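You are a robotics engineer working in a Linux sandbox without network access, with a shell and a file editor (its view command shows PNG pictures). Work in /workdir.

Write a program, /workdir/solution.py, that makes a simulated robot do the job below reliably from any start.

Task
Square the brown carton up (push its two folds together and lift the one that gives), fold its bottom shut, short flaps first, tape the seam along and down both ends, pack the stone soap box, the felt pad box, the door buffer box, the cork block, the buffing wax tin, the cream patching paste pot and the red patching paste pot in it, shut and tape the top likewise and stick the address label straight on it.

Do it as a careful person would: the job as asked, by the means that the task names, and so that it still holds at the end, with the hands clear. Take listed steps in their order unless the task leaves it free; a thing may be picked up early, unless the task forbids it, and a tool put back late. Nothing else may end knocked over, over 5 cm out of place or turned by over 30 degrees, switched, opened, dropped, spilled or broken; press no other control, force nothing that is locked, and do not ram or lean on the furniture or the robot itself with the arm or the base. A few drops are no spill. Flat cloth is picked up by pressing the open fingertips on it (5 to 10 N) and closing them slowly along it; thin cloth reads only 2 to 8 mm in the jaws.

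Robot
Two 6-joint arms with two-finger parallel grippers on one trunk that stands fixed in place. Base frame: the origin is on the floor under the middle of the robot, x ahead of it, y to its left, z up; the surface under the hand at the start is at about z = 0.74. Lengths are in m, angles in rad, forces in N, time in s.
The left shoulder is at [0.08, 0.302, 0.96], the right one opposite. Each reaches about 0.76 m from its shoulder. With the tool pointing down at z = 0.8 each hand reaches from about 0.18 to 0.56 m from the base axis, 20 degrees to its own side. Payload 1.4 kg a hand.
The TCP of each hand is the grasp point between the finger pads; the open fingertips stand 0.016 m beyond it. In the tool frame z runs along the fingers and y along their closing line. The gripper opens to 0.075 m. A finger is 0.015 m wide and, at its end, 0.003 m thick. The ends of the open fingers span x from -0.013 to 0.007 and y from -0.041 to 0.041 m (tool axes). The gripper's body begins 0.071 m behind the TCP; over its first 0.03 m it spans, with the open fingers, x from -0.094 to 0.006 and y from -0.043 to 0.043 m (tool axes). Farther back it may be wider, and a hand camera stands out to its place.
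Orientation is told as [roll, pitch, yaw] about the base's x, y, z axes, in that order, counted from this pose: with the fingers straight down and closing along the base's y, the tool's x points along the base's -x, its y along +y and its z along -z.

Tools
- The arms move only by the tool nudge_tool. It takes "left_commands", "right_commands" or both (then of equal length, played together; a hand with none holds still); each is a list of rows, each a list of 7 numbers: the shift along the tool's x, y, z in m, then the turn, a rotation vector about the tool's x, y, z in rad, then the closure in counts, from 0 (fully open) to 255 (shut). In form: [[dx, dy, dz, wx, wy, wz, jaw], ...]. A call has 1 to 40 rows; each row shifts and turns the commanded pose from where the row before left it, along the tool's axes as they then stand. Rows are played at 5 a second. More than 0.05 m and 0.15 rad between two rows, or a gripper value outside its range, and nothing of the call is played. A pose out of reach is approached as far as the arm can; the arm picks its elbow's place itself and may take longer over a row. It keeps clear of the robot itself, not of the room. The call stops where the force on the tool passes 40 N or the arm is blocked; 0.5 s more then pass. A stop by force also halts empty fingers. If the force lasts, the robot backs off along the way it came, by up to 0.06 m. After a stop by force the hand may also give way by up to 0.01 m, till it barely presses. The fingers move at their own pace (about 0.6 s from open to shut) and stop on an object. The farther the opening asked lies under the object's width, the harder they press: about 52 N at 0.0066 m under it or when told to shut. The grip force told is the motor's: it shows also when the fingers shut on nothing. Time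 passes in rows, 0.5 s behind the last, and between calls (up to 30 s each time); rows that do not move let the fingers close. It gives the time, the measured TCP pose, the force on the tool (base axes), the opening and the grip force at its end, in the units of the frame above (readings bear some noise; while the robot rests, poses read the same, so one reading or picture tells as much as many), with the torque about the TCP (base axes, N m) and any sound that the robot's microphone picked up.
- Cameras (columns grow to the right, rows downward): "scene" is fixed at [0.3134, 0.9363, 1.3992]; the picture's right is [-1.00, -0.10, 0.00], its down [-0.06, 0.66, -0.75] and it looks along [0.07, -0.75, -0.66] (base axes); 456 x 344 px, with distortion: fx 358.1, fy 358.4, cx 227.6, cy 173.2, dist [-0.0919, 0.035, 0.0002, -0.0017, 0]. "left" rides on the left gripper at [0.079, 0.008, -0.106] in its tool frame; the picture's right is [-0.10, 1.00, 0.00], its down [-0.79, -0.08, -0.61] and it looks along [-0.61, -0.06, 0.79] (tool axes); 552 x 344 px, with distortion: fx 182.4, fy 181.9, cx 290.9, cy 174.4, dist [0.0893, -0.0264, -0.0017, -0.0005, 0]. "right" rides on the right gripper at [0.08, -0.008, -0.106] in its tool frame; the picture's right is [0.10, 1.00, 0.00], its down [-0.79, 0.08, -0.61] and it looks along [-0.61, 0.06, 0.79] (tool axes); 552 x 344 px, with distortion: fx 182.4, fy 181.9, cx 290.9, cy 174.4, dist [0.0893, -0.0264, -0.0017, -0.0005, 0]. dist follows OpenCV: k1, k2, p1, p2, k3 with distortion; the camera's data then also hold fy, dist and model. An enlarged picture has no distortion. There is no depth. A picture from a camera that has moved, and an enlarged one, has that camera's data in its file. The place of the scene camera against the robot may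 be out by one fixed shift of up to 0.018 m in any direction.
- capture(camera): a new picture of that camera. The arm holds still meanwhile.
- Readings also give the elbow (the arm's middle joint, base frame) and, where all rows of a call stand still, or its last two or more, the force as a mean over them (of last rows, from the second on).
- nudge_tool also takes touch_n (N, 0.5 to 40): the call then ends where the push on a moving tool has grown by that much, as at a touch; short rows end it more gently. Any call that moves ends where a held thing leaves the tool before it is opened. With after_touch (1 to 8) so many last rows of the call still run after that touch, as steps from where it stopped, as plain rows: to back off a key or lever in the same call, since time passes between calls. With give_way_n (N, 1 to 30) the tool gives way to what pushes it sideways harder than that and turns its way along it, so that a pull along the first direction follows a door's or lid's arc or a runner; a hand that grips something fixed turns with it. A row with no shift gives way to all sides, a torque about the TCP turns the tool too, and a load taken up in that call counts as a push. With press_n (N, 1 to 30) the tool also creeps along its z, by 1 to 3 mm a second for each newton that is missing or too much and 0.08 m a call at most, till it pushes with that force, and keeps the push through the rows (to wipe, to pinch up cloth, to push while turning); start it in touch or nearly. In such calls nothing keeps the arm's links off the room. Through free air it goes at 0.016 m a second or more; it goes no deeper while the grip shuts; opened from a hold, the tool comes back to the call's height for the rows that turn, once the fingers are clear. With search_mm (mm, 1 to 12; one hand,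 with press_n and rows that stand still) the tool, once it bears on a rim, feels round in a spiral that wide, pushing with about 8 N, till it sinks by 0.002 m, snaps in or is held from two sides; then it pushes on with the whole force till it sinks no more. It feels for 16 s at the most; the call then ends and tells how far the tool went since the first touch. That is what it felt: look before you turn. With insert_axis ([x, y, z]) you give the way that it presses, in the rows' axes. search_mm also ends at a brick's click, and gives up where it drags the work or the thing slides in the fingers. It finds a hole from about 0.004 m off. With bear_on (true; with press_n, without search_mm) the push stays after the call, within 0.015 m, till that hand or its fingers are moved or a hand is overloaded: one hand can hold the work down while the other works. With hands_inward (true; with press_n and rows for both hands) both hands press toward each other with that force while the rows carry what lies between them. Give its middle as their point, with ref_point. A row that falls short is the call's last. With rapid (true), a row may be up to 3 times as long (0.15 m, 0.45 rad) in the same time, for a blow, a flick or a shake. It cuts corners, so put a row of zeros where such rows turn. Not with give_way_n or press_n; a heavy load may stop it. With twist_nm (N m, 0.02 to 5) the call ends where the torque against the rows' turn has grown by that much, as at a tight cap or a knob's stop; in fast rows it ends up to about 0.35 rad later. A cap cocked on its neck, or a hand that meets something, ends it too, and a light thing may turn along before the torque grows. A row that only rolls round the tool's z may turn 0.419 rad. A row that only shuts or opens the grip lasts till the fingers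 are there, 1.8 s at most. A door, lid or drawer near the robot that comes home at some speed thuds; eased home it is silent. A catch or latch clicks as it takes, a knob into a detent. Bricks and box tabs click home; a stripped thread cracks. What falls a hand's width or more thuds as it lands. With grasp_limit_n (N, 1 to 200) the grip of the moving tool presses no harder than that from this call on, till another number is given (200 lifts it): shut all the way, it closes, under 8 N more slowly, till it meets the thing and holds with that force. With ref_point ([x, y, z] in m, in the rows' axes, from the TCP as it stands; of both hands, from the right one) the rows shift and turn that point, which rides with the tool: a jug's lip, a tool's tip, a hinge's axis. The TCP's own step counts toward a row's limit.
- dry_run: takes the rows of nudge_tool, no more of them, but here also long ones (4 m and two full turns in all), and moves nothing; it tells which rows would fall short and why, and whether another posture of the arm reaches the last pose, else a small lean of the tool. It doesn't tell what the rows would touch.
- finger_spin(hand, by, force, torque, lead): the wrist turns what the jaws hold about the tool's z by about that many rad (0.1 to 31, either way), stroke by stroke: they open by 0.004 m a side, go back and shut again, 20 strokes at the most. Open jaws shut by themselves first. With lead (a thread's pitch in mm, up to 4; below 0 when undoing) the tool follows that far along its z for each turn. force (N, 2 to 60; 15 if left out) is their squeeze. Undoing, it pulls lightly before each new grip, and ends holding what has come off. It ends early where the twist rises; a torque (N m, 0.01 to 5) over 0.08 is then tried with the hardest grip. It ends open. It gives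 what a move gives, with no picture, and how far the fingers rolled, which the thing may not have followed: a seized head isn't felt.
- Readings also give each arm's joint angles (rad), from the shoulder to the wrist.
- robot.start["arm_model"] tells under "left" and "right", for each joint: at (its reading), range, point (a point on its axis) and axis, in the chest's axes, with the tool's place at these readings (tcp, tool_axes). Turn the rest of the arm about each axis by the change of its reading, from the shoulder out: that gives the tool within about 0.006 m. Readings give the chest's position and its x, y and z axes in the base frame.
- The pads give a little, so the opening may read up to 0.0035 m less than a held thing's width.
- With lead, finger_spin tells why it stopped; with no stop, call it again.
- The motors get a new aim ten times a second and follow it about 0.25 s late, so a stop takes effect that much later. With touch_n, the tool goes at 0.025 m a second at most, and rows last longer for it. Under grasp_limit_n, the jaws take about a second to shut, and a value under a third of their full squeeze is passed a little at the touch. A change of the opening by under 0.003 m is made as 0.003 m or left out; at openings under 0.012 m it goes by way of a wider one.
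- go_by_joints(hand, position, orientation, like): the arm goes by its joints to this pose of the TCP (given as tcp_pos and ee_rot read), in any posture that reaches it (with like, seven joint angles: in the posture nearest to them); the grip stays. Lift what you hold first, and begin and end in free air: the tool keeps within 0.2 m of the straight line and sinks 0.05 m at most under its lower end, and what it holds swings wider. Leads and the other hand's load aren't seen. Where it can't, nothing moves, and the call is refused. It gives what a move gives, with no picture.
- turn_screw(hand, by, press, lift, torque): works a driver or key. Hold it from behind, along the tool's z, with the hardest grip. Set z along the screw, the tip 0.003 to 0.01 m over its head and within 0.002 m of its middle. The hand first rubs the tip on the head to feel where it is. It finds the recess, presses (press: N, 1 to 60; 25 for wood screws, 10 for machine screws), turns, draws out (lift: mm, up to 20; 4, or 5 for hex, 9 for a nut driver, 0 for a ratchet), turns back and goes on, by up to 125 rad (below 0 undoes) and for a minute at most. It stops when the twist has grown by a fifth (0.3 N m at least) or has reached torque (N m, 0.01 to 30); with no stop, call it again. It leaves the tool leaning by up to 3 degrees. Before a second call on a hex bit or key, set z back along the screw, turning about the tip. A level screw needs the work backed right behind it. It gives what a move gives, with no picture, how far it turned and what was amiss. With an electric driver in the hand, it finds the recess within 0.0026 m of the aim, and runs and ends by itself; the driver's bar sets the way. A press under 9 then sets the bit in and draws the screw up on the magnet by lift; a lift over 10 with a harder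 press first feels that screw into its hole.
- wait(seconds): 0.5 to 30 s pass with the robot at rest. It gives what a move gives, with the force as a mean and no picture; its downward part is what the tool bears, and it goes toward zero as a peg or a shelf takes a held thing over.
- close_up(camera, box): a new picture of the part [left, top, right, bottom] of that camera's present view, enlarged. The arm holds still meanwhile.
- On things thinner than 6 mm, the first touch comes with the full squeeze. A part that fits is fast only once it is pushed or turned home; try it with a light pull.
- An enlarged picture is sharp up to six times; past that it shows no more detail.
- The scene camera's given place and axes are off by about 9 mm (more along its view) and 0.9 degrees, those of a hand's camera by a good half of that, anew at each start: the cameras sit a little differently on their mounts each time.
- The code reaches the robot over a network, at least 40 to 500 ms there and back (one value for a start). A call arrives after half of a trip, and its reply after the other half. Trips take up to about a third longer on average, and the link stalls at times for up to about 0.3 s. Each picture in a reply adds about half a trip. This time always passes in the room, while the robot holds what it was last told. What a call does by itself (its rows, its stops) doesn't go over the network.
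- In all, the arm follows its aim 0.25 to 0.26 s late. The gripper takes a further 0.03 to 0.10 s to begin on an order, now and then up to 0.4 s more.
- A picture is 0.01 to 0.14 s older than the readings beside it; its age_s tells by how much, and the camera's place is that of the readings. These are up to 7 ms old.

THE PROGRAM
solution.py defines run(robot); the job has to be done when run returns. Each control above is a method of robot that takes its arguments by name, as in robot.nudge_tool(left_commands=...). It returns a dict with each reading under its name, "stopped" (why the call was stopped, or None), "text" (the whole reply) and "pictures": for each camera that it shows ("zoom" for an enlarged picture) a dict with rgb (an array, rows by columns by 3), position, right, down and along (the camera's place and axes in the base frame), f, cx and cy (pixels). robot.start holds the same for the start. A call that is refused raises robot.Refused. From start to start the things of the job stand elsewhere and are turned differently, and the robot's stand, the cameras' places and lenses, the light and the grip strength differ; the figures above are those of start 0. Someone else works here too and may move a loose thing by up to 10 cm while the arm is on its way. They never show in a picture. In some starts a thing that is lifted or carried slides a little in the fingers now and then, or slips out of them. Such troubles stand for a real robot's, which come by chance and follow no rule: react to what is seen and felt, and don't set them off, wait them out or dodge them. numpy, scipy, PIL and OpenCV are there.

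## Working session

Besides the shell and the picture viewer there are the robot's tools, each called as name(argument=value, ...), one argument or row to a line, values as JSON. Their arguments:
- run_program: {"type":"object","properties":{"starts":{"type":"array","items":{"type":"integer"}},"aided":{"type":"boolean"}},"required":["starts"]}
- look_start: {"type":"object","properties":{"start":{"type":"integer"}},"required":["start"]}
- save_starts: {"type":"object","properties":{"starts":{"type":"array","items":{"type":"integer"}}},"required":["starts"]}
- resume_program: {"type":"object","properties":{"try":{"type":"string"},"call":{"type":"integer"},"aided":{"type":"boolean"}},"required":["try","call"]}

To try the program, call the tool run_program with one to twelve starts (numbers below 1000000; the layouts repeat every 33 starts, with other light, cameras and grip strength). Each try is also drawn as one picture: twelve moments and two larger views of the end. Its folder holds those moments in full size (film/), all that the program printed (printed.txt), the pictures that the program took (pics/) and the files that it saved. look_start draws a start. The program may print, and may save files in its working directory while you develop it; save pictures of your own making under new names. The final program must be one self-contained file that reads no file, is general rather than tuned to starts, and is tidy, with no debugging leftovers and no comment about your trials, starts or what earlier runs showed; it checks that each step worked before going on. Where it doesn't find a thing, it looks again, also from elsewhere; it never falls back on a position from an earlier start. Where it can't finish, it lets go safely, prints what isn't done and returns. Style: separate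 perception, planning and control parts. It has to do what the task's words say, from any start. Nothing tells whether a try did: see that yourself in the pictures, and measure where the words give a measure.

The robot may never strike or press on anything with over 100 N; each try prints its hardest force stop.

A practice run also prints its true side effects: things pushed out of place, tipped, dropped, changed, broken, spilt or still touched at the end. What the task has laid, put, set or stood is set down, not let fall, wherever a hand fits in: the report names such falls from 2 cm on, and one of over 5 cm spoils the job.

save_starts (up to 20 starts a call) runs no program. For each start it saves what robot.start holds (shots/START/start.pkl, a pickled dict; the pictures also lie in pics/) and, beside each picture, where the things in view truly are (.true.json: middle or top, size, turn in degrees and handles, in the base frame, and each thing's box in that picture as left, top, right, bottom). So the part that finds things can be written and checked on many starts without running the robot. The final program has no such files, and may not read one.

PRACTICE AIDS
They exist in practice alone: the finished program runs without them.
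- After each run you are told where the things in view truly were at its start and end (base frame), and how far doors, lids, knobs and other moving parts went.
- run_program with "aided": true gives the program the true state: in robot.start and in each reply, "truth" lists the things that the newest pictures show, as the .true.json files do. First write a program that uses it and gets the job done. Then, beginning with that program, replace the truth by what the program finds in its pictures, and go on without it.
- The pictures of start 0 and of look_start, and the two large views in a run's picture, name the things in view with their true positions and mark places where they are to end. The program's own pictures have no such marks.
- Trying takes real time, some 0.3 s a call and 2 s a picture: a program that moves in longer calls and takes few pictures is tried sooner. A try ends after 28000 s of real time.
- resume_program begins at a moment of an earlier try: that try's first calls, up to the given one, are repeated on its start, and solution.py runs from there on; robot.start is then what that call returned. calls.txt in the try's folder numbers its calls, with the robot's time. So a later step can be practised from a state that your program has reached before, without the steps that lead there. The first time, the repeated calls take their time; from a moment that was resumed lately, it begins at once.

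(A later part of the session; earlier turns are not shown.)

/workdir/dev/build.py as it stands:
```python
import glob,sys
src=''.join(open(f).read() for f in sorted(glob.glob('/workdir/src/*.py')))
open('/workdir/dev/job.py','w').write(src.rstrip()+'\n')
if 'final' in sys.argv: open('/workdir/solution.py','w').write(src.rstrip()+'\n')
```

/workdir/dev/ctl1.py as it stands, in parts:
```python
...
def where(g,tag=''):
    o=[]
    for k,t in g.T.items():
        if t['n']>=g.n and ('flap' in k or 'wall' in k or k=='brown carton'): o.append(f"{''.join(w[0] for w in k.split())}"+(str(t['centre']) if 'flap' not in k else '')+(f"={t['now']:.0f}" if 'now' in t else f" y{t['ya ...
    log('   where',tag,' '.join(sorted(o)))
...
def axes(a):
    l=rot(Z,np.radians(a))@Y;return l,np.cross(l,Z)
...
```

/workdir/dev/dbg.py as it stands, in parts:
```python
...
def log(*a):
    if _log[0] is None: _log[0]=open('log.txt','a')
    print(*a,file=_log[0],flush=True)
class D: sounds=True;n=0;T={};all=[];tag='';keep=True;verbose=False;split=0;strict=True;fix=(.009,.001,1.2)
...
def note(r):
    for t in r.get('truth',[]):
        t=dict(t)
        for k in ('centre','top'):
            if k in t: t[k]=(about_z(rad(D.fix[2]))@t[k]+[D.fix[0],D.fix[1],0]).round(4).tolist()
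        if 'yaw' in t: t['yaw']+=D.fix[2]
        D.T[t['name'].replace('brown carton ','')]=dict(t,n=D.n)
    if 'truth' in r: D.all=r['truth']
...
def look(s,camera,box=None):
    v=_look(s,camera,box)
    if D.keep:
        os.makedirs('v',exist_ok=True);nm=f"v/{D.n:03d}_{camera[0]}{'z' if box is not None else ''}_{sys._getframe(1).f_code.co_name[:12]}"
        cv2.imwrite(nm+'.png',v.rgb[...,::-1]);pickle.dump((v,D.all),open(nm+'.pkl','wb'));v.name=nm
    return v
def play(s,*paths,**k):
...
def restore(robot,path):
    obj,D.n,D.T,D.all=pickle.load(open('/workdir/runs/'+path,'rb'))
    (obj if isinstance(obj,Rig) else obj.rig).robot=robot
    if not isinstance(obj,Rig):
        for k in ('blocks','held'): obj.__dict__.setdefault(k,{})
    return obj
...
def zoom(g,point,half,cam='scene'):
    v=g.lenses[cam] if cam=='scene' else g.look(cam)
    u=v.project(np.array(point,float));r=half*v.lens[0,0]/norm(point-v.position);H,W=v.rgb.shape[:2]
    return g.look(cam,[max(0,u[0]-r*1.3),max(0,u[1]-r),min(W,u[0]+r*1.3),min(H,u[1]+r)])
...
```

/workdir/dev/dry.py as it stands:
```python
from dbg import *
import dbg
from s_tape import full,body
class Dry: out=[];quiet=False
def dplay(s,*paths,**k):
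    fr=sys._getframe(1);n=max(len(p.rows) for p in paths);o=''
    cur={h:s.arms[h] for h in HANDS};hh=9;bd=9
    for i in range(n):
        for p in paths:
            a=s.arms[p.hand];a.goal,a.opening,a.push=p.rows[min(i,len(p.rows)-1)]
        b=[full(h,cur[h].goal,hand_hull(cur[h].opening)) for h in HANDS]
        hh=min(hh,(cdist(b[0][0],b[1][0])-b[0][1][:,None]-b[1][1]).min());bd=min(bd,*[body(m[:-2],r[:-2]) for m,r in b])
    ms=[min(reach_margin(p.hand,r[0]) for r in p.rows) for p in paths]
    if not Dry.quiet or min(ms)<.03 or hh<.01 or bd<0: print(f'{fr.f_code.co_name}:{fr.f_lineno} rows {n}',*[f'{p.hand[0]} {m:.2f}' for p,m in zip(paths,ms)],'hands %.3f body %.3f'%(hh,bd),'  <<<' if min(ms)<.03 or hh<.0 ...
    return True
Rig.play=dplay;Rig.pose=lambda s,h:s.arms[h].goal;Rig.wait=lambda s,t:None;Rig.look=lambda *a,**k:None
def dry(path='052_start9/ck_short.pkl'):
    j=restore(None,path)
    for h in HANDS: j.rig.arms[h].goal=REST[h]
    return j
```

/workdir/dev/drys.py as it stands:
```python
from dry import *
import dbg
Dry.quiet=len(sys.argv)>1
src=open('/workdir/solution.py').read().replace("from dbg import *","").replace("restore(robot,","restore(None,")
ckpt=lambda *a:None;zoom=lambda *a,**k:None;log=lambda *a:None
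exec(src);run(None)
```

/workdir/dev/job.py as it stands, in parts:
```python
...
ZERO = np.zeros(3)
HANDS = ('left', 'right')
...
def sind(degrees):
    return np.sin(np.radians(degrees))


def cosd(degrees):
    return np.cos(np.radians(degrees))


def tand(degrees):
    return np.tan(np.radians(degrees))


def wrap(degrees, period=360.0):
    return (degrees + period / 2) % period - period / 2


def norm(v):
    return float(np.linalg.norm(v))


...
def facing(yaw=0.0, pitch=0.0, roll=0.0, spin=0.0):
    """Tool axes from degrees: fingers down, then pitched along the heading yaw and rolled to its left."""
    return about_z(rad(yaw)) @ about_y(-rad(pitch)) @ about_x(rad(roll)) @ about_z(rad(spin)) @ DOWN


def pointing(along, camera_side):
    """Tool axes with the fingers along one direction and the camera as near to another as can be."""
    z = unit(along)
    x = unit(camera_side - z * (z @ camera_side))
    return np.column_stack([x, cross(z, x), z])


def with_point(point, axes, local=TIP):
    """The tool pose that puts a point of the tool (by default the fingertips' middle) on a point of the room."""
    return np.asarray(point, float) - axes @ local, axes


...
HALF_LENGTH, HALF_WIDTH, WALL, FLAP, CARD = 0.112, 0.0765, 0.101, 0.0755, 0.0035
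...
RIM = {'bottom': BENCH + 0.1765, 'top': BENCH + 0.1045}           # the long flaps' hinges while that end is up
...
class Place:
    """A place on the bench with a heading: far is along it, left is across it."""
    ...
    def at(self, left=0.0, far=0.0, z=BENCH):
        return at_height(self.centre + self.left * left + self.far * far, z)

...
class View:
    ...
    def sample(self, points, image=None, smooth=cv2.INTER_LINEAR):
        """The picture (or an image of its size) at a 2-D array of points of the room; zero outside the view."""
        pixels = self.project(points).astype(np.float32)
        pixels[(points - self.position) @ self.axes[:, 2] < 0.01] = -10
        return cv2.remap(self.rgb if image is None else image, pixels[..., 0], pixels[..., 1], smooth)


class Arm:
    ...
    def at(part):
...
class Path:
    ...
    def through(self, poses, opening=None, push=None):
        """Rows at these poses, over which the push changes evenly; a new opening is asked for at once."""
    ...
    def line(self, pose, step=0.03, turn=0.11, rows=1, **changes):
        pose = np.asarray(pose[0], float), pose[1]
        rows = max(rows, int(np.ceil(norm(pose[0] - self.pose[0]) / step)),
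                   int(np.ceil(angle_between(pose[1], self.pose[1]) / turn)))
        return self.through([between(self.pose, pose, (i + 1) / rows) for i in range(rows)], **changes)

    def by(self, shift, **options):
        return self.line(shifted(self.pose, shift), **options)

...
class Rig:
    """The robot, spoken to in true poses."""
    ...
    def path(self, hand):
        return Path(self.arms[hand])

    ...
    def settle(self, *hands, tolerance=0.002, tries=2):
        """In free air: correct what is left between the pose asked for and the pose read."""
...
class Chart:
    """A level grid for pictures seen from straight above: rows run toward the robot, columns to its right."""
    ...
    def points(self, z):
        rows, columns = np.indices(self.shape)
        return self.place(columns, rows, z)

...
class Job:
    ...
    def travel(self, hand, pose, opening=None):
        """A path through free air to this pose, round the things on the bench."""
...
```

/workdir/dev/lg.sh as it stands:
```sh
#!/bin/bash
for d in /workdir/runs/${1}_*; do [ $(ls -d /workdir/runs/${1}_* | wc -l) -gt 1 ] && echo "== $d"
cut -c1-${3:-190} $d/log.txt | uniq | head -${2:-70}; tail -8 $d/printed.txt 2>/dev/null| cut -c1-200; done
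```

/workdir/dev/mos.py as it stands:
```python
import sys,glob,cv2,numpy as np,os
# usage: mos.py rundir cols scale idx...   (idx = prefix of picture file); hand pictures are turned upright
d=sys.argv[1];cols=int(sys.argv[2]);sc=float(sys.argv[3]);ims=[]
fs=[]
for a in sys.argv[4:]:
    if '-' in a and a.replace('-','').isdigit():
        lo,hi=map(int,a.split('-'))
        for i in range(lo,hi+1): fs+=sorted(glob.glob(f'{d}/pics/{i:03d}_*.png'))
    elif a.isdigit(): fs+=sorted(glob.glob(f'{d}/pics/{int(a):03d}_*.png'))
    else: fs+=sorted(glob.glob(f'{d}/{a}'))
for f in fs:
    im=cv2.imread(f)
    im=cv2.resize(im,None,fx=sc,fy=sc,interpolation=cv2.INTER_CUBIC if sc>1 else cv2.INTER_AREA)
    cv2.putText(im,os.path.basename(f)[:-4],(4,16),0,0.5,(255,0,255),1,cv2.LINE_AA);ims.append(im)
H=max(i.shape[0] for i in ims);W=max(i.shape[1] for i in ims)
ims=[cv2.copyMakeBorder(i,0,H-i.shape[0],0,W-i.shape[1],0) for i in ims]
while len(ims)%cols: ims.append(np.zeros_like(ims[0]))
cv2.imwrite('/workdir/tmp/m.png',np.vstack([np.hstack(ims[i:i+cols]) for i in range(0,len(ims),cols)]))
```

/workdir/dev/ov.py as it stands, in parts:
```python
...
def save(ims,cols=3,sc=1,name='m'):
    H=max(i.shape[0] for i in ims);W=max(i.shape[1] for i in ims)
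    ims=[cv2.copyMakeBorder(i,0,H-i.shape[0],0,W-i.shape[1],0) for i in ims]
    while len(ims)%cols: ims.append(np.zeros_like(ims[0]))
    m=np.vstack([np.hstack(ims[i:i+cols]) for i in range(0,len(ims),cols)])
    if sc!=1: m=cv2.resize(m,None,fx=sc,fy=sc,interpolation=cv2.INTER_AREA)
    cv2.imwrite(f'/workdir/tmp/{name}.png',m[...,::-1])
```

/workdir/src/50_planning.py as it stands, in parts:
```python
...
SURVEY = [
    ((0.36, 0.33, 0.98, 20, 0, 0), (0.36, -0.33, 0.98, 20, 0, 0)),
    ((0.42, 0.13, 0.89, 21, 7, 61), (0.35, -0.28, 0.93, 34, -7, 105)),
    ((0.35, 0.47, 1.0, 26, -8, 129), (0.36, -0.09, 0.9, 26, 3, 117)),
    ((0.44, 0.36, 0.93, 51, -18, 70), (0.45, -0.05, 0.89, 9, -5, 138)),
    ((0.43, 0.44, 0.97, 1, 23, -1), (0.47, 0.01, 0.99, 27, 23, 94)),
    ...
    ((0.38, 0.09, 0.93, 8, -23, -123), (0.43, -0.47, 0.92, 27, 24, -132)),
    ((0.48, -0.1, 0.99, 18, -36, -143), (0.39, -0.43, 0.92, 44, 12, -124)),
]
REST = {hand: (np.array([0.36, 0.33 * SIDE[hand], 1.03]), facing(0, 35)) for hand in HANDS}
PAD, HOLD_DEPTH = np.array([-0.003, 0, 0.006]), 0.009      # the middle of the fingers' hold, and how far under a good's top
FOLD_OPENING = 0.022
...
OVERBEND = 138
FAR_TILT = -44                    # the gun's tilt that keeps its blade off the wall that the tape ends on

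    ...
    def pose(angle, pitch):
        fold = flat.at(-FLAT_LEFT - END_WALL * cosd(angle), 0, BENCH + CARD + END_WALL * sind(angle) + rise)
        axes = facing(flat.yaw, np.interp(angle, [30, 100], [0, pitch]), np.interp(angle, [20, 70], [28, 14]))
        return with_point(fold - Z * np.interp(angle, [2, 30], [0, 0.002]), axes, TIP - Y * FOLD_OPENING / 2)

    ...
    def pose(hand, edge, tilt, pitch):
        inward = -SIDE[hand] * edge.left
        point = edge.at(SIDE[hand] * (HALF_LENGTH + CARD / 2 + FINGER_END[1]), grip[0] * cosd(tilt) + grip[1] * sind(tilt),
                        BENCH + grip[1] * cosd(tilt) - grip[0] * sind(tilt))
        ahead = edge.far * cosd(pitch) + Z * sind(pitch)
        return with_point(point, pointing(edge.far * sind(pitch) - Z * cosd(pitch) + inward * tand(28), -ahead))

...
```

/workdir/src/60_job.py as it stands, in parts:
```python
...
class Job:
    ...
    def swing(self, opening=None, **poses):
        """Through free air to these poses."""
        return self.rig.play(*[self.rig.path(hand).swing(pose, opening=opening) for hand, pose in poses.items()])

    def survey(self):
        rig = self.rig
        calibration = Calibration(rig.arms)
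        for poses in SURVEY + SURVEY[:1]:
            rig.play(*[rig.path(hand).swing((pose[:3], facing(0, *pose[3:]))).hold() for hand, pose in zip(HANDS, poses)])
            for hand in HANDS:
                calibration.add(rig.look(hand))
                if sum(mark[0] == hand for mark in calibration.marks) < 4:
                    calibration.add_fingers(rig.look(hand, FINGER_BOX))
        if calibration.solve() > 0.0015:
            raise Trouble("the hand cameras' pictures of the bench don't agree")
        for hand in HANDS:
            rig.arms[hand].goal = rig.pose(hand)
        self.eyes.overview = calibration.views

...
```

View /workdir/tmp/m.png

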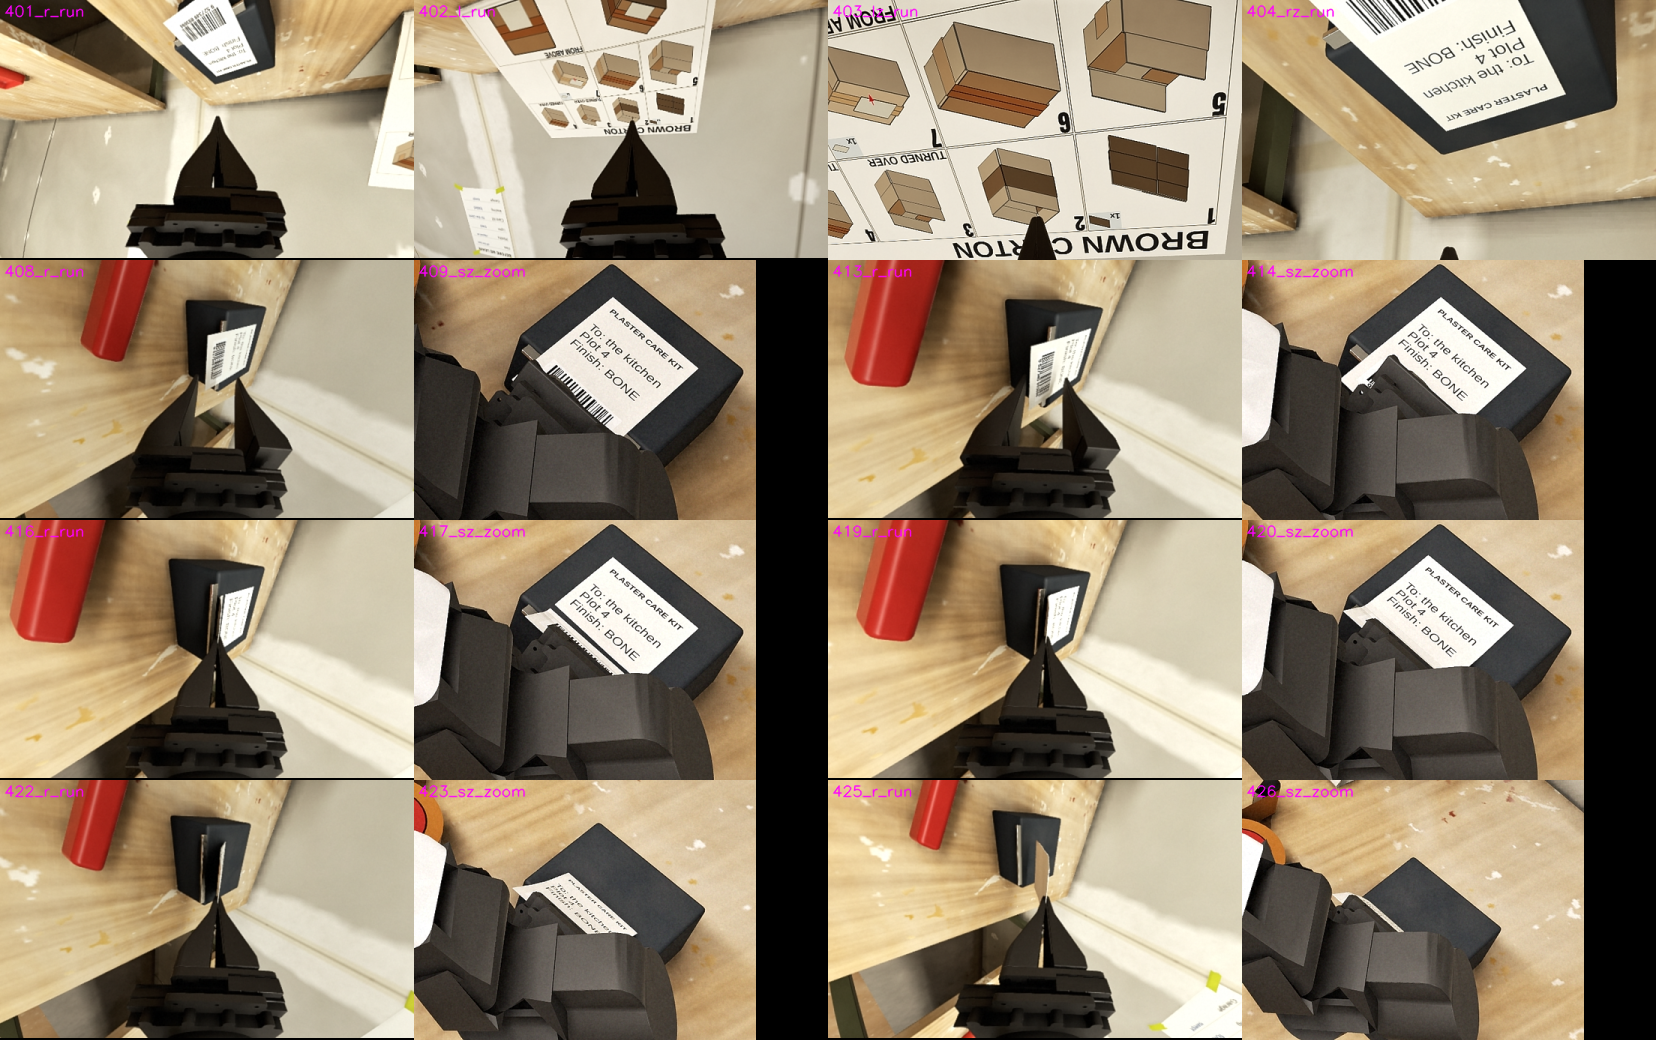

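```bash
cd /workdir && python3 - <<'E'
import cv2,numpy as np
a=cv2.imread('runs/081_start9/v/402_l_run.png')[0:130,60:370][::-1,::-1]
cv2.imwrite('tmp/m.png',cv2.resize(a,None,fx=3,fy=3,interpolation=cv2.INTER_CUBIC))
E
cat > solution.py <<'E'
import sys; sys.path.insert(0,'/workdir/dev')
from dbg import *
def run(robot):
    j=restore(robot,'081_start9/ck_held.pkl');g=rig=j.rig
    D.verbose=True
    c=Place([.440,.072],4.2);top=RIM['top']+CARD/2
    def lab():
        t=D.T['address label'];p=np.array(t['centre'])-c.centre;log('   label',t['n'],round(p@c.left*1e3),round(p@c.far*1e3),round(wrap(t['yaw']-c.yaw,180),1),t['tilt'],t['foot_top_z'])
    def hold(angle,tilt,up=0): return with_point(c.at(.057-.102*cosd(angle),-.032,top+up+.102*sind(angle)),pointing(c.left*cosd(tilt)-Z*sind(tilt),-c.far))
    def dab(al,z): return with_point(c.at(al,-.032,top+z),pointing(-Z-c.left*tand(20),c.left))
    j.held['right']=np.array([[0,0,.06,.04],[0,0,.1,.04]])
    g.play(j.travel('right',hold(43,32,.03)),j.travel('left',dab(.11,.08),.04));g.settle(*HANDS)
    g.look('left');g.look('right');zoom(g,c.at(0,0,top),.13);lab()
    g.play(g.path('right').line(hold(43,32,0),rows=5));g.look('left');lab()
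    g.play(g.path('right').through([hold(a,32) for a in np.linspace(43,4,12)]));g.look('left');g.look('right');zoom(g,c.at(0,0,top),.13);lab()
    ckpt(j,'laid')
    p=g.path('left').line(dab(.045,.012))
    for al in(.045,.022,0): p.line(dab(al,.008),rows=2).line(dab(al,0),rows=2).hold(3,push=-Z*8).hold(2,push=ZERO).line(dab(al,.008),rows=2)
    g.play(p.line(dab(.02,.008),rows=2).line(dab(.02,0),rows=2).hold(3,push=-Z*8));g.look('left');lab()
    g.play(g.path('right').hold(3,opening=.014).by(Z*.005,rows=2));g.look('left');g.look('right');lab()
    g.play(g.path('right').by(-c.left*.04+Z*.004,rows=8));g.look('left');g.look('right');lab()
    g.play(g.path('right').by(-c.left*.05+Z*.05))
    p=g.path('left').hold(2,push=ZERO).line(dab(.02,.008),rows=2)
    for al in(-.012,-.03,-.048): p.line(dab(al,.008),rows=2).line(dab(al,0),rows=2).hold(3,push=-Z*8).hold(2,push=ZERO).line(dab(al,.008),rows=2)
    g.play(p.line(dab(.03,.1)));g.look('left');g.look('right');zoom(g,c.at(0,0,top),.13);lab()
    ckpt(j,'stuck')
E
cd dev; python3 drys.py
```

```text
run:12 rows 18 r 0.53 l 0.44 hands 0.102 body 0.151 
run:14 rows 5 r 0.63 hands 0.105 body 0.180 
run:15 rows 12 r 0.61 hands 0.116 body 0.172 
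run:19 rows 44 l 0.52 hands 0.039 body 0.172 
run:20 rows 5 r 0.61 hands 0.046 body 0.172 
run:21 rows 8 r 0.57 hands 0.050 body 0.173 
run:22 rows 3 r 0.54 hands 0.084 body 0.178 
run:25 rows 42 l 0.39 hands 0.041 body 0.187 
```

View /workdir/tmp/m.png

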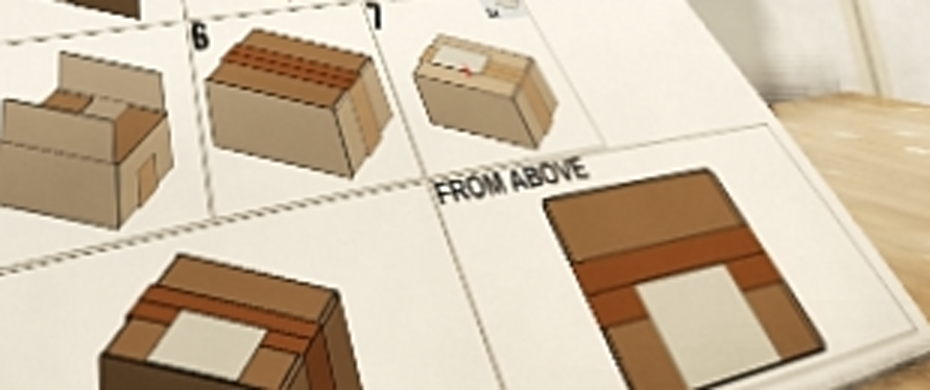

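resume_program(
  try="runs/081_start9",
  call=426,
  aided=true,
)

```text
start 9: the program ran to its end; ended at 931 s after 26 calls; force stops 0; side effects: none; picture: runs/082_start9/film.png
truly, at the start (base frame, m): brown carton middle [0.498, -0.03, 0.742], turned -98.0 degrees; stone soap box middle [0.429, 0.272, 0.754], turned -140.0 degrees; brown carton inside top [0.454, -0.024, 0.818], turned -98.0 degrees; felt pad box middle [0.559, 0.254, 0.756], turned 136.0 degrees; door buffer box middle [0.51, 0.42, 0.752], turned 135.0 degrees; cork block middle [0.682, 0.232, 0.753], turned 36.0 degrees; buffing wax tin middle [0.374, 0.162, 0.755], turned 38.0 degrees; patching paste pot middle [0.417, 0.404, 0.76], turned 57.0 degrees; patching paste pot middle [0.702, 0.341, 0.76], turned -101.0 degrees; address label middle [0.611, -0.557, 0.815], turned -79.0 degrees; brown carton front bottom flap middle [0.41, -0.018, 0.742], turned to 0.0 degrees (shut 90.0, open 0.0); brown carton back bottom flap middle [0.389, -0.166, 0.751], turned to 0.0 degrees (shut 90.0, open 0.0); brown carton left bottom flap middle [0.419, 0.016, 0.748], turned to 0.0 degrees (shut 90.0, open 0.0); brown carton back wall middle [0.477, -0.179, 0.751], turned to 178.0 degrees (shut 90.0, open 0.0); brown carton left wall middle [0.503, 0.005, 0.748], turned to 2.0 degrees (shut 90.0, open 0.0); brown carton right wall middle [0.472, -0.214, 0.744], turned to 2.0 degrees (shut 90.0, open 0.0)
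truly, at the end (base frame, m): brown carton middle [0.509, 0.066, 0.792], turned -87.0 degrees; address label middle [0.399, 0.055, 0.845], turned 3.0 degrees; brown carton right top flap middle [0.434, -0.015, 0.839], turned to 90.0 degrees (shut 90.0, open 0.0); brown carton back top flap middle [0.394, 0.054, 0.843], turned to 90.2 degrees (shut 90.0, open 0.0); brown carton left top flap middle [0.43, 0.133, 0.838], turned to 91.7 degrees (shut 90.0, open 0.0); brown carton right wall middle [0.437, -0.053, 0.792], turned to 87.4 degrees (shut 90.0, open 0.0); brown carton front top flap middle [0.47, 0.064, 0.843], turned to 90.3 degrees (shut 90.0, open 0.0); brown carton back wall middle [0.355, 0.052, 0.792], turned to 92.6 degrees (shut 90.0, open 0.0); brown carton left wall middle [0.427, 0.171, 0.792], turned to 87.4 degrees (shut 90.0, open 0.0); red tape gun middle [0.507, -0.414, 0.769], turned 69.0 degrees; leaflet middle [0.812, -0.102, 0.873], turned -90.0 degrees
truly, parts that move: brown carton front bottom flap turns from 90 (shut) to 0 (open) degrees: 0 at the start, 0 to 0 on the way, 0 at the end; brown carton back bottom flap turns from 90 (shut) to 0 (open) degrees: 0 at the start, 0 to 90 on the way, 90 at the end; brown carton left bottom flap turns from 90 (shut) to 0 (open) degrees: 0 at the start, 0 to 0 on the way, 0 at the end; brown carton back wall turns from 90 (shut) to 0 (open) degrees: 178 at the start, 92.6 to 178 on the way, 92.6 at the end; brown carton left wall turns from 90 (shut) to 0 (open) degrees: 2 at the start, 2 to 87.4 on the way, 87.4 at the end; brown carton right wall turns from 90 (shut) to 0 (open) degrees: 2 at the start, 2 to 87.4 on the way, 87.4 at the end; brown carton back top flap turns from 90 (shut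) to 0 (open) degrees: 90.2 at the start, 90.1 to 90.2 on the way, 90.2 at the end; brown carton right top flap turns from 90 (shut) to 0 (open) degrees: 90.3 at the start, 90 to 90.3 on the way, 90 at the end
```

```bash
cd /workdir && dev/lg.sh 082 70 130 | sed 's/btf.*//'; rm -f tmp/m.png; python3 dev/mos.py runs/082_start9 4 0.75 'v/*.png'
```

```text
#427 t=897 run R[408,43,952] e[-2,4,-3] F[-9,-1,0] w0 L[397,185,945] e[-3,0,3] F[-6,2,-3] w40 
#428 t=898 settle L[400,185,943] e[0,0,2] F[-6,1,-2] w40 R[410,39,954] e[0,1,0] F[-10,-2,-1] w0 
   label 431 13 -34 0.0 45 [0.877, 0.955]
#432 t=900 run R[409,39,923] e[-1,0,-1] F[0,0,3] w0 
   label 433 13 -34 0.0 45 [0.846, 0.924]
#434 t=904 run R[413,12,865] e[1,1,3] F[1,1,2] w0 
   label 437 -2 -33 0.0 2 [0.845, 0.867]
CKPT laid call 437 t 903.6
#439 t=914 run L[407,95,863] e[0,0,2] F[1,-1,12] w40 
   label 440 -2 -34 0.0 0 [0.845, 0.866]
#441 t=916 run R[408,9,863] e[-5,-2,-4] F[0,1,-3] w14 
   label 443 -4 -34 0.0 0 [0.845, 0.856]
#444 t=919 run R[414,-30,866] e[-2,-1,-5] F[7,3,-2] w14 
   label 446 -5 -34 0.0 0 [0.845, 0.846]
#447 t=921 run R[420,-80,918] e[1,-2,-2] F[0,1,-3] w14 
#449 t=931 run L[404,104,964] e[-2,-1,3] F[-1,0,-2] w40 
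   label 452 -5 -34 0.0 0 [0.845, 0.845]
CKPT stuck call 452 t 930.8
```

View /workdir/tmp/m.png

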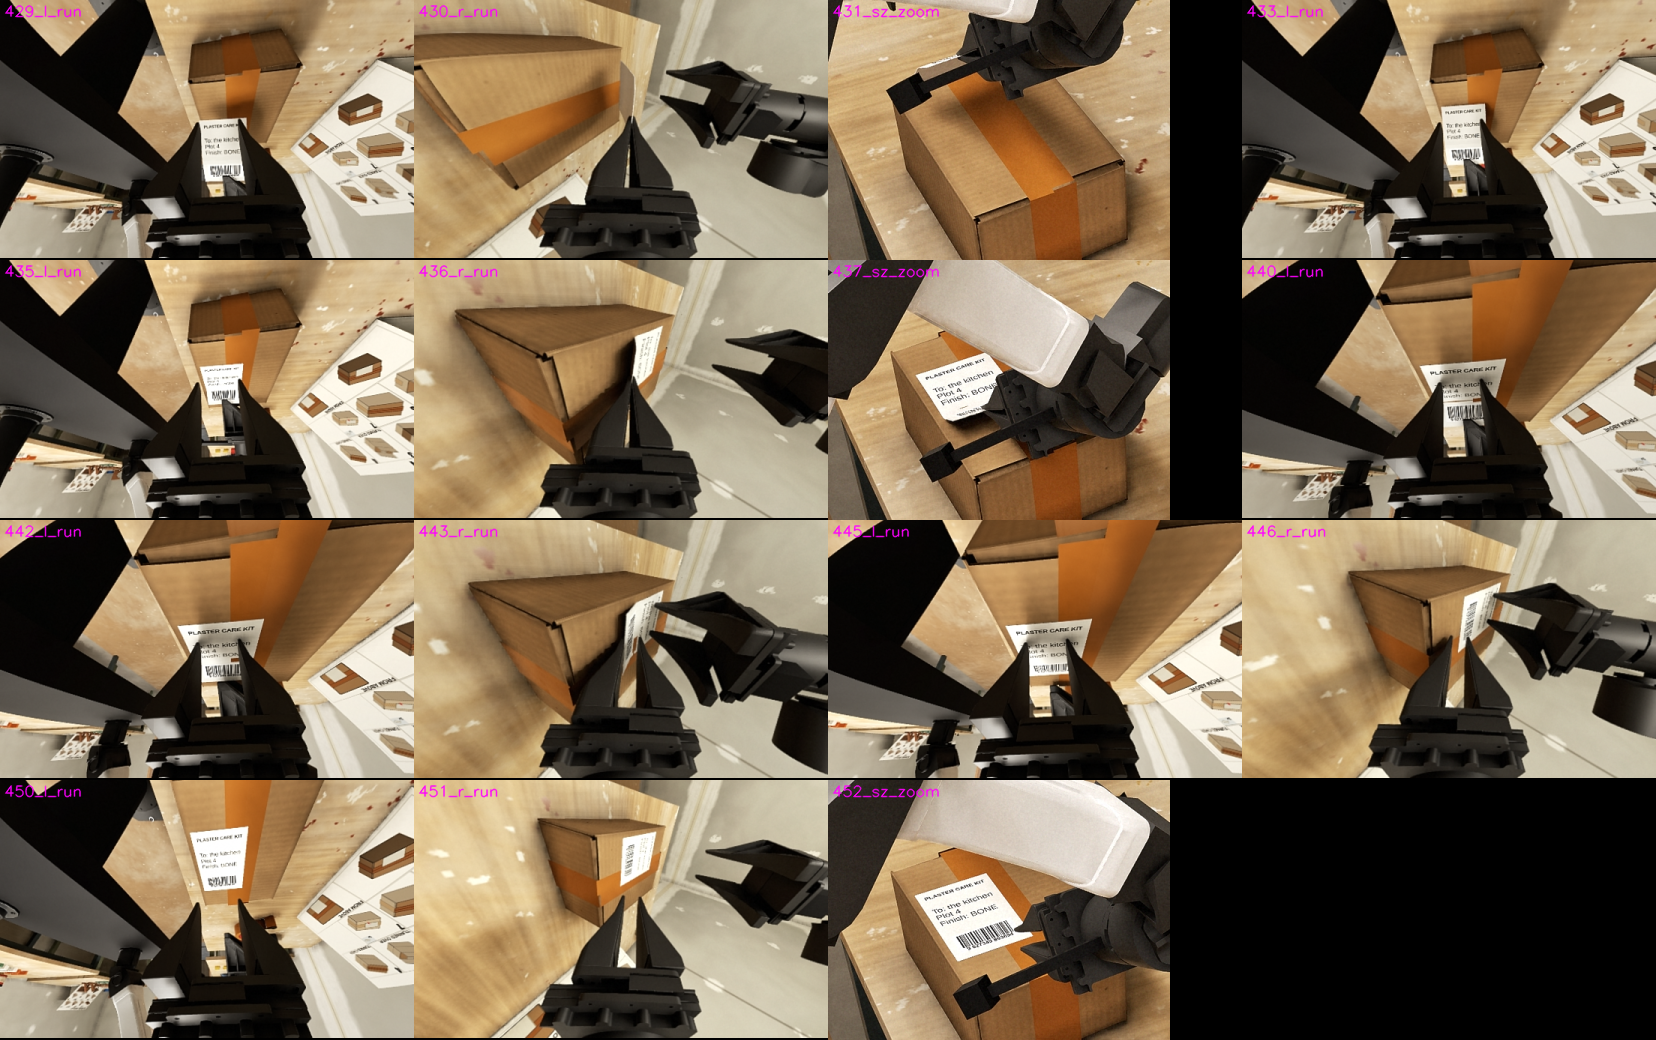

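```bash
cd /workdir; ls runs/*/ck_survey.pkl; du -sh runs; df -h . | tail -1; cat dev/ov.py; ls dev
```

```text
runs/033_start9/ck_survey.pkl
2.5G	runs
/dev/vda        252G  4.6G   77G   6% /
from dbg import *
import glob
def draw(v,im,pts,col,closed=False):
    pts=np.array(pts,float)
    if closed: pts=np.vstack([pts,pts[:1]])
    P=np.vstack([np.linspace(a,b,12) for a,b in zip(pts,pts[1:])]) if len(pts)>1 else pts
    u=v.project(P)
    if len(u)==1: cv2.circle(im,tuple((u[0]*16).astype(int)),40,col,1,cv2.LINE_AA,4)
    else: cv2.polylines(im,[(u*16).astype(np.int32)],False,col,1,cv2.LINE_AA,4)
def views(run,pat='*'): return [pickle.load(open(f,'rb'))[0] for f in sorted(glob.glob(f'/workdir/runs/{run}/v/{pat}.pkl'))]
def save(ims,cols=3,sc=1,name='m'):
    H=max(i.shape[0] for i in ims);W=max(i.shape[1] for i in ims)
    ims=[cv2.copyMakeBorder(i,0,H-i.shape[0],0,W-i.shape[1],0) for i in ims]
    while len(ims)%cols: ims.append(np.zeros_like(ims[0]))
    m=np.vstack([np.hstack(ims[i:i+cols]) for i in range(0,len(ims),cols)])
    if sc!=1: m=cv2.resize(m,None,fx=sc,fy=sc,interpolation=cv2.INTER_AREA)
    cv2.imwrite(f'/workdir/tmp/{name}.png',m[...,::-1])
__pycache__
build.py
cal2.py
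cal3.py
cal4.py
cal5.py
cal6.py
calib_fit.py
calib_study.py
calposes.pkl
cam0.py
ctl0.py
ctl1.py
dbg.py
dry.py
drys.py
fr_fit.py
gen_cal.py
gen_cal2.py
job.py
kin.py
kp_fit.py
lay.py
layouts.py
lg.sh
mos.py
ortho_all.py
ov.py
plot_lay.py
s_d1.py
s_d2.py
s_lab.py
s_one.py
s_one2.py
s_pack.py
s_pack2.py
s_pack3.py
s_pack4.py
s_roll.py
s_t5.py
s_t6.py
s_t7.py
s_t8.py
s_tape.py
s_tape2.py
s_tape3.py
s_tape4.py
search_gun.py
servo_fit.py
t.py
t1.py
t2.py
t3.py
t4.py
t5.py
t6.py
t7.py
t8.py
tp.py
```

```bash
cd /workdir/dev && cat > t.py <<'E'
from ov import *
j=restore(None,'033_start9/ck_survey.pkl');V=j.eyes.overview;print(len(V))
ch=Chart((.15,.95),(-.78,.78),.002);P=ch.points(BENCH+.028)
dark=np.mean([~lit(v) for v in V[::2]],0)>.8
cnt=np.zeros(ch.shape);ims=[]
for v in V:
    d=np.mean([~lit(w) for w in V if w.camera==v.camera],0)>.8
    m=v.sample(P,(~d).astype(np.uint8));r=P-v.position;dist=np.linalg.norm(r,axis=2);res=(r@v.axes[:,2])/182*dist/-r[...,2]
    m=m*(res<.0035)*(-r[...,2]/dist>.5);cnt+=m;ims.append(np.where(m[...,None]>0,v.sample(P).astype(np.float32),np.nan))
import warnings;warnings.simplefilter('ignore')
med=np.nan_to_num(np.nanmedian(ims,0)).astype(np.uint8)
save([med,cv2.applyColorMap(np.clip(cnt*25,0,255).astype(np.uint8),cv2.COLORMAP_JET)[...,::-1]],2)
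E
python3 t.py
```

```text
26
```

View /workdir/tmp/m.png

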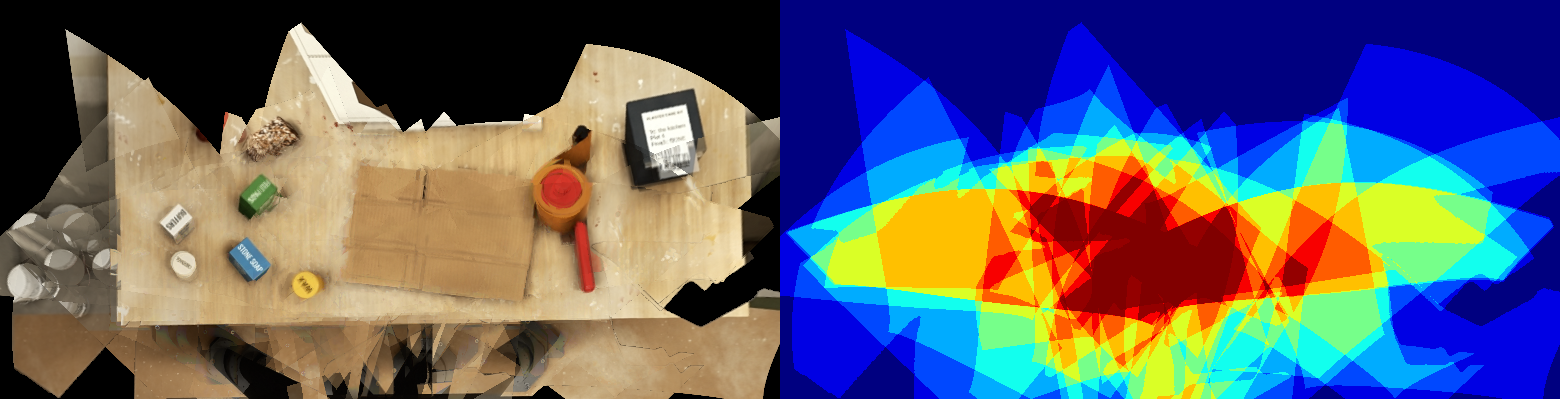

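```bash
cd /workdir && python3 - <<'E'
p='src/50_planning.py';s=open(p).read()
s=s.replace("""    ((0.48, -0.1, 0.99, 18, -36, -143), (0.39, -0.43, 0.92, 44, 12, -124)),
""","""    ((0.48, -0.1, 0.99, 18, -36, -143), (0.39, -0.43, 0.92, 44, 12, -124)),
    ((0.53, 0.17, 1.0, 24, 0, 0), (0.53, -0.2, 1.0, 24, 0, 0)),
    ((0.53, 0.45, 1.0, 24, 0, 0), (0.52, -0.48, 1.0, 22, 0, 0)),
""")
s=s.replace("FAR_TILT = -44 ","FAR_TILT = -49 ")
open(p,'w').write(s)
p='src/60_job.py';s=open(p).read()
s=s.replace("for poses in SURVEY + SURVEY[:1]:","for poses in SURVEY:")
open(p,'w').write(s)
E
python3 dev/build.py
cat > solution.py <<'E'
import sys; sys.path.insert(0,'/workdir/dev')
from dbg import *
def run(robot):
    D.fix=(0,0,0);D.keep=False;note(robot.start);alls=[]
    old=job.Rig.look
    def look(s,*a):
        v=old(s,*a);alls.extend(D.all);return v
    job.Rig.look=look
    j=Job(robot);t=time.process_time();j.survey();log('cpu',time.process_time()-t)
    j.scene=j.rig.look('scene')
    D.all=list({(t['name'],tuple(np.round(t.get('centre',t.get('top')),2))):t for t in alls}.values())
    ckpt(j,'survey')
E
cd dev; cat > t.py <<'E'
from dry import *
j=dry()
for poses in SURVEY[-4:]+[[(*REST[h][0],35,0,0) for h in HANDS]]: j.rig.play(*[j.rig.path(hand).swing((pose[:3], facing(0, *pose[3:]))).hold() for hand, pose in zip(HANDS, poses)])
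E
python3 t.py
```

```text
<module>:3 rows 19 l 0.51 r 0.56 hands 0.374 body 0.146 
<module>:3 rows 7 l 0.31 r 0.59 hands 0.248 body 0.148 
<module>:3 rows 20 l 0.19 r 0.26 hands 0.201 body 0.159 
<module>:3 rows 9 l 0.14 r 0.05 hands 0.345 body 0.278 
<module>:3 rows 7 l 0.43 r 0.36 hands 0.478 body 0.149 
```

```bash
cd /workdir && sed -i 's/((0.53, 0.45, 1.0, 24, 0, 0), (0.52, -0.48, 1.0, 22, 0, 0))/((0.52, 0.45, 1.0, 25, 0, 0), (0.51, -0.47, 1.0, 25, 0, 0))/' src/50_planning.py && python3 dev/build.py
```

```text
(no output)
```

run_program(
  starts=[33,34,35,36,37,38,39,40,41,42,43],
  aided=true,
)

```text
start 33: the program ran to its end; ended at 68 s after 49 calls; force stops 0; side effects: none; picture: runs/083_start33/film.png
truly, at the start (base frame, m): brown carton middle [0.524, 0.149, 0.742], turned -98.0 degrees; stone soap box middle [0.393, 0.456, 0.754], turned 95.0 degrees; brown carton inside top [0.479, 0.155, 0.818], turned -98.0 degrees; felt pad box middle [0.63, 0.489, 0.756], turned 123.0 degrees; door buffer box middle [0.712, 0.297, 0.752], turned -74.0 degrees; cork block middle [0.512, 0.465, 0.753], turned -77.0 degrees; buffing wax tin middle [0.443, 0.357, 0.755], turned -114.0 degrees; patching paste pot middle [0.518, 0.586, 0.76], turned 57.0 degrees; patching paste pot middle [0.315, 0.327, 0.76], turned 96.0 degrees; address label middle [0.481, -0.379, 0.815], turned -108.0 degrees; brown carton back bottom flap middle [0.415, 0.013, 0.751], turned to 0.0 degrees (shut 90.0, open 0.0); brown carton right bottom flap middle [0.414, -0.023, 0.744], turned to -0.0 degrees (shut 90.0, open 0.0); brown carton back wall middle [0.503, 0.001, 0.751], turned to 178.0 degrees (shut 90.0, open 0.0); brown carton front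 bottom flap middle [0.436, 0.161, 0.742], turned to 0.0 degrees (shut 90.0, open 0.0); brown carton left bottom flap middle [0.444, 0.195, 0.748], turned to 0.0 degrees (shut 90.0, open 0.0); red tape gun middle [0.454, -0.219, 0.769], turned 7.0 degrees
truly, at the end (base frame, m): brown carton middle [0.524, 0.149, 0.742], turned -98.0 degrees; stone soap box middle [0.393, 0.456, 0.754], turned 95.0 degrees; brown carton inside top [0.479, 0.155, 0.818], turned -98.0 degrees; felt pad box middle [0.63, 0.489, 0.756], turned 123.0 degrees; door buffer box middle [0.712, 0.297, 0.752], turned -74.0 degrees; cork block middle [0.512, 0.465, 0.753], turned -77.0 degrees; buffing wax tin middle [0.443, 0.357, 0.755], turned -114.0 degrees; patching paste pot middle [0.518, 0.586, 0.76], turned 57.0 degrees; patching paste pot middle [0.315, 0.327, 0.76], turned 96.0 degrees; address label middle [0.481, -0.379, 0.815], turned -108.0 degrees; label feeder middle [0.506, -0.387, 0.777], turned -108.0 degrees; red tape gun middle [0.454, -0.219, 0.769], turned 7.0 degrees; brown carton left bottom flap middle [0.444, 0.195, 0.748], turned to 0.0 degrees (shut 90.0, open 0.0); brown carton left wall middle [0.528, 0.184, 0.748], turned to 2.0 degrees (shut 90.0, open 0.0); brown carton left top flap middle [0.612, 0.172, 0.748], turned to 0.0 degrees (shut 90.0, open 0.0); brown carton front bottom flap middle [0.436, 0.161, 0.742], turned to 0.0 degrees (shut 90.0, open 0.0)
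truly, parts that move: brown carton back bottom flap turns from 90 (shut) to 0 (open) degrees: 0 at the start, 0 to 0 on the way, 0 at the end; brown carton right bottom flap turns from 90 (shut) to 0 (open) degrees: -0 at the start, -0 to -0 on the way, -0 at the end; brown carton back wall turns from 90 (shut) to 0 (open) degrees: 178 at the start, 178 to 178 on the way, 178 at the end; brown carton front bottom flap turns from 90 (shut) to 0 (open) degrees: 0 at the start, 0 to 0 on the way, 0 at the end; brown carton left bottom flap turns from 90 (shut) to 0 (open) degrees: 0 at the start, 0 to 0 on the way, 0 at the end; brown carton left wall turns from 90 (shut) to 0 (open) degrees: 2 at the start, 2 to 2 on the way, 2 at the end; brown carton left top flap turns from 90 (shut) to 0 (open) degrees: 0 at the start, 0 to 0 on the way, 0 at the end; brown carton front top flap turns from 90 (shut) to 0 (open) degrees: 0 at the start, 0 to 0 on the way, 0 at the end

start 34: the program ran to its end; ended at 69 s after 48 calls; force stops 0; side effects: none; picture: runs/083_start34/film.png
truly, at the start (base frame, m): brown carton middle [0.435, 0.155, 0.742], turned -90.0 degrees; stone soap box middle [0.422, 0.422, 0.754], turned 178.0 degrees; brown carton inside top [0.39, 0.155, 0.818], turned -90.0 degrees; felt pad box middle [0.292, 0.308, 0.756], turned 32.0 degrees; door buffer box middle [0.597, 0.415, 0.752], turned -49.0 degrees; cork block middle [0.643, 0.331, 0.753], turned 111.0 degrees; buffing wax tin middle [0.41, 0.313, 0.755], turned -139.0 degrees; patching paste pot middle [0.401, 0.526, 0.76], turned -107.0 degrees; patching paste pot middle [0.518, 0.424, 0.76], turned 69.0 degrees; address label middle [0.51, -0.365,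 0.815], turned -90.0 degrees; brown carton back bottom flap middle [0.346, 0.005, 0.751], turned to 0.0 degrees (shut 90.0, open 0.0); brown carton back wall middle [0.435, 0.005, 0.751], turned to 178.0 degrees (shut 90.0, open 0.0); brown carton front bottom flap middle [0.346, 0.155, 0.742], turned to 0.0 degrees (shut 90.0, open 0.0); brown carton left bottom flap middle [0.35, 0.19, 0.748], turned to 0.0 degrees (shut 90.0, open 0.0); brown carton left wall middle [0.435, 0.19, 0.748], turned to 2.0 degrees (shut 90.0, open 0.0); brown carton back top flap middle [0.524, 0.005, 0.751], turned to 0.0 degrees (shut 90.0, open 0.0)
truly, at the end (base frame, m): brown carton middle [0.435, 0.155, 0.742], turned -90.0 degrees; stone soap box middle [0.422, 0.422, 0.754], turned 178.0 degrees; brown carton inside top [0.39, 0.155, 0.818], turned -90.0 degrees; felt pad box middle [0.292, 0.308, 0.756], turned 32.0 degrees; door buffer box middle [0.597, 0.415, 0.752], turned -49.0 degrees; cork block middle [0.643, 0.331, 0.753], turned 111.0 degrees; buffing wax tin middle [0.41, 0.313, 0.755], turned -139.0 degrees; patching paste pot middle [0.401, 0.526, 0.76], turned -107.0 degrees; patching paste pot middle [0.518, 0.424, 0.76], turned 69.0 degrees; address label middle [0.51, -0.365, 0.815], turned -90.0 degrees; label feeder middle [0.536, -0.365, 0.777], turned -90.0 degrees; red tape gun middle [0.454, -0.219, 0.769], turned 7.0 degrees; brown carton left top flap middle [0.52, 0.19, 0.748], turned to 0.0 degrees (shut 90.0, open 0.0); brown carton left wall middle [0.435, 0.19, 0.748], turned to 2.0 degrees (shut 90.0, open 0.0); brown carton front top flap middle [0.524, 0.155, 0.742], turned to 0.0 degrees (shut 90.0, open 0.0); masking tape roll middle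 [0.83, 0.55, 0.764], turned -90.0 degrees
truly, parts that move: brown carton back bottom flap turns from 90 (shut) to 0 (open) degrees: 0 at the start, 0 to 0 on the way, 0 at the end; brown carton back wall turns from 90 (shut) to 0 (open) degrees: 178 at the start, 178 to 178 on the way, 178 at the end; brown carton front bottom flap turns from 90 (shut) to 0 (open) degrees: 0 at the start, 0 to 0 on the way, 0 at the end; brown carton left bottom flap turns from 90 (shut) to 0 (open) degrees: 0 at the start, 0 to 0 on the way, 0 at the end; brown carton left wall turns from 90 (shut) to 0 (open) degrees: 2 at the start, 2 to 2 on the way, 2 at the end; brown carton back top flap turns from 90 (shut) to 0 (open) degrees: 0 at the start, 0 to 0 on the way, 0 at the end; brown carton left top flap turns from 90 (shut) to 0 (open) degrees: 0 at the start, 0 to 0 on the way, 0 at the end; brown carton front top flap turns from 90 (shut) to 0 (open) degrees: 0 at the start, 0 to 0 on the way, 0 at the end

start 35: the program ran to its end; ended at 55 s after 47 calls; force stops 0; side effects: none; picture: runs/083_start35/film.png
truly, at the start (base frame, m): stone soap box middle [0.422, 0.505, 0.754], turned -130.0 degrees; brown carton inside top [0.506, 0.157, 0.818], turned -120.0 degrees; felt pad box middle [0.756, 0.399, 0.756], turned -126.0 degrees; door buffer box middle [0.375, 0.29, 0.752], turned -135.0 degrees; cork block middle [0.63, 0.353, 0.753], turned 173.0 degrees; buffing wax tin middle [0.384, 0.395, 0.755], turned -67.0 degrees; patching paste pot middle [0.521, 0.386, 0.76], turned -137.0 degrees; patching paste pot middle [0.326, 0.073, 0.76], turned -157.0 degrees; address label middle [0.536, -0.45, 0.815], turned -63.0 degrees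; brown carton back bottom flap middle [0.392, 0.05, 0.751], turned to 0.0 degrees (shut 90.0, open 0.0); brown carton back wall middle [0.469, 0.005, 0.751], turned to 178.0 degrees (shut 90.0, open 0.0); brown carton front bottom flap middle [0.468, 0.179, 0.742], turned to 0.0 degrees (shut 90.0, open 0.0); brown carton left bottom flap middle [0.489, 0.208, 0.748], turned to 0.0 degrees (shut 90.0, open 0.0); brown carton back top flap middle [0.546, -0.04, 0.751], turned to 0.0 degrees (shut 90.0, open 0.0); brown carton left wall middle [0.562, 0.165, 0.748], turned to 2.0 degrees (shut 90.0, open 0.0); brown carton front top flap middle [0.621, 0.09, 0.742], turned to 0.0 degrees (shut 90.0, open 0.0)
truly, at the end (base frame, m): brown carton middle [0.545, 0.135, 0.742], turned -120.0 degrees; stone soap box middle [0.422, 0.505, 0.754], turned -130.0 degrees; brown carton inside top [0.506, 0.157, 0.818], turned -120.0 degrees; felt pad box middle [0.756, 0.399, 0.756], turned -126.0 degrees; door buffer box middle [0.375, 0.29, 0.752], turned -135.0 degrees; cork block middle [0.63, 0.353, 0.753], turned 173.0 degrees; buffing wax tin middle [0.384, 0.395, 0.755], turned -67.0 degrees; patching paste pot middle [0.521, 0.386, 0.76], turned -137.0 degrees; address label middle [0.536, -0.45, 0.815], turned -63.0 degrees; label feeder middle [0.559, -0.438, 0.777], turned -63.0 degrees; red tape gun middle [0.504, -0.269, 0.769], turned 7.0 degrees; brown carton left bottom flap middle [0.489, 0.208, 0.748], turned to 0.0 degrees (shut 90.0, open 0.0); brown carton front bottom flap middle [0.468, 0.179, 0.742], turned to 0.0 degrees (shut 90.0, open 0.0); brown carton left wall middle [0.562, 0.165, 0.748], turned to 2.0 degrees (shut 90.0, open 0.0); masking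 tape roll middle [0.88, 0.5, 0.764], turned -90.0 degrees; brown carton left top flap middle [0.636, 0.122, 0.748], turned to 0.0 degrees (shut 90.0, open 0.0)
truly, parts that move: brown carton back bottom flap turns from 90 (shut) to 0 (open) degrees: 0 at the start, 0 to 0 on the way, 0 at the end; brown carton back wall turns from 90 (shut) to 0 (open) degrees: 178 at the start, 178 to 178 on the way, 178 at the end; brown carton front bottom flap turns from 90 (shut) to 0 (open) degrees: 0 at the start, 0 to 0 on the way, 0 at the end; brown carton left bottom flap turns from 90 (shut) to 0 (open) degrees: 0 at the start, 0 to 0 on the way, 0 at the end; brown carton back top flap turns from 90 (shut) to 0 (open) degrees: 0 at the start, 0 to 0 on the way, 0 at the end; brown carton left wall turns from 90 (shut) to 0 (open) degrees: 2 at the start, 2 to 2 on the way, 2 at the end; brown carton front top flap turns from 90 (shut) to 0 (open) degrees: 0 at the start, 0 to 0 on the way, 0 at the end; brown carton right bottom flap turns from 90 (shut) to 0 (open) degrees: -0 at the start, -0 to -0 on the way, -0 at the end

start 36: the program ran to its end; ended at 78 s after 47 calls; force stops 0; side effects: none; picture: runs/083_start36/film.png
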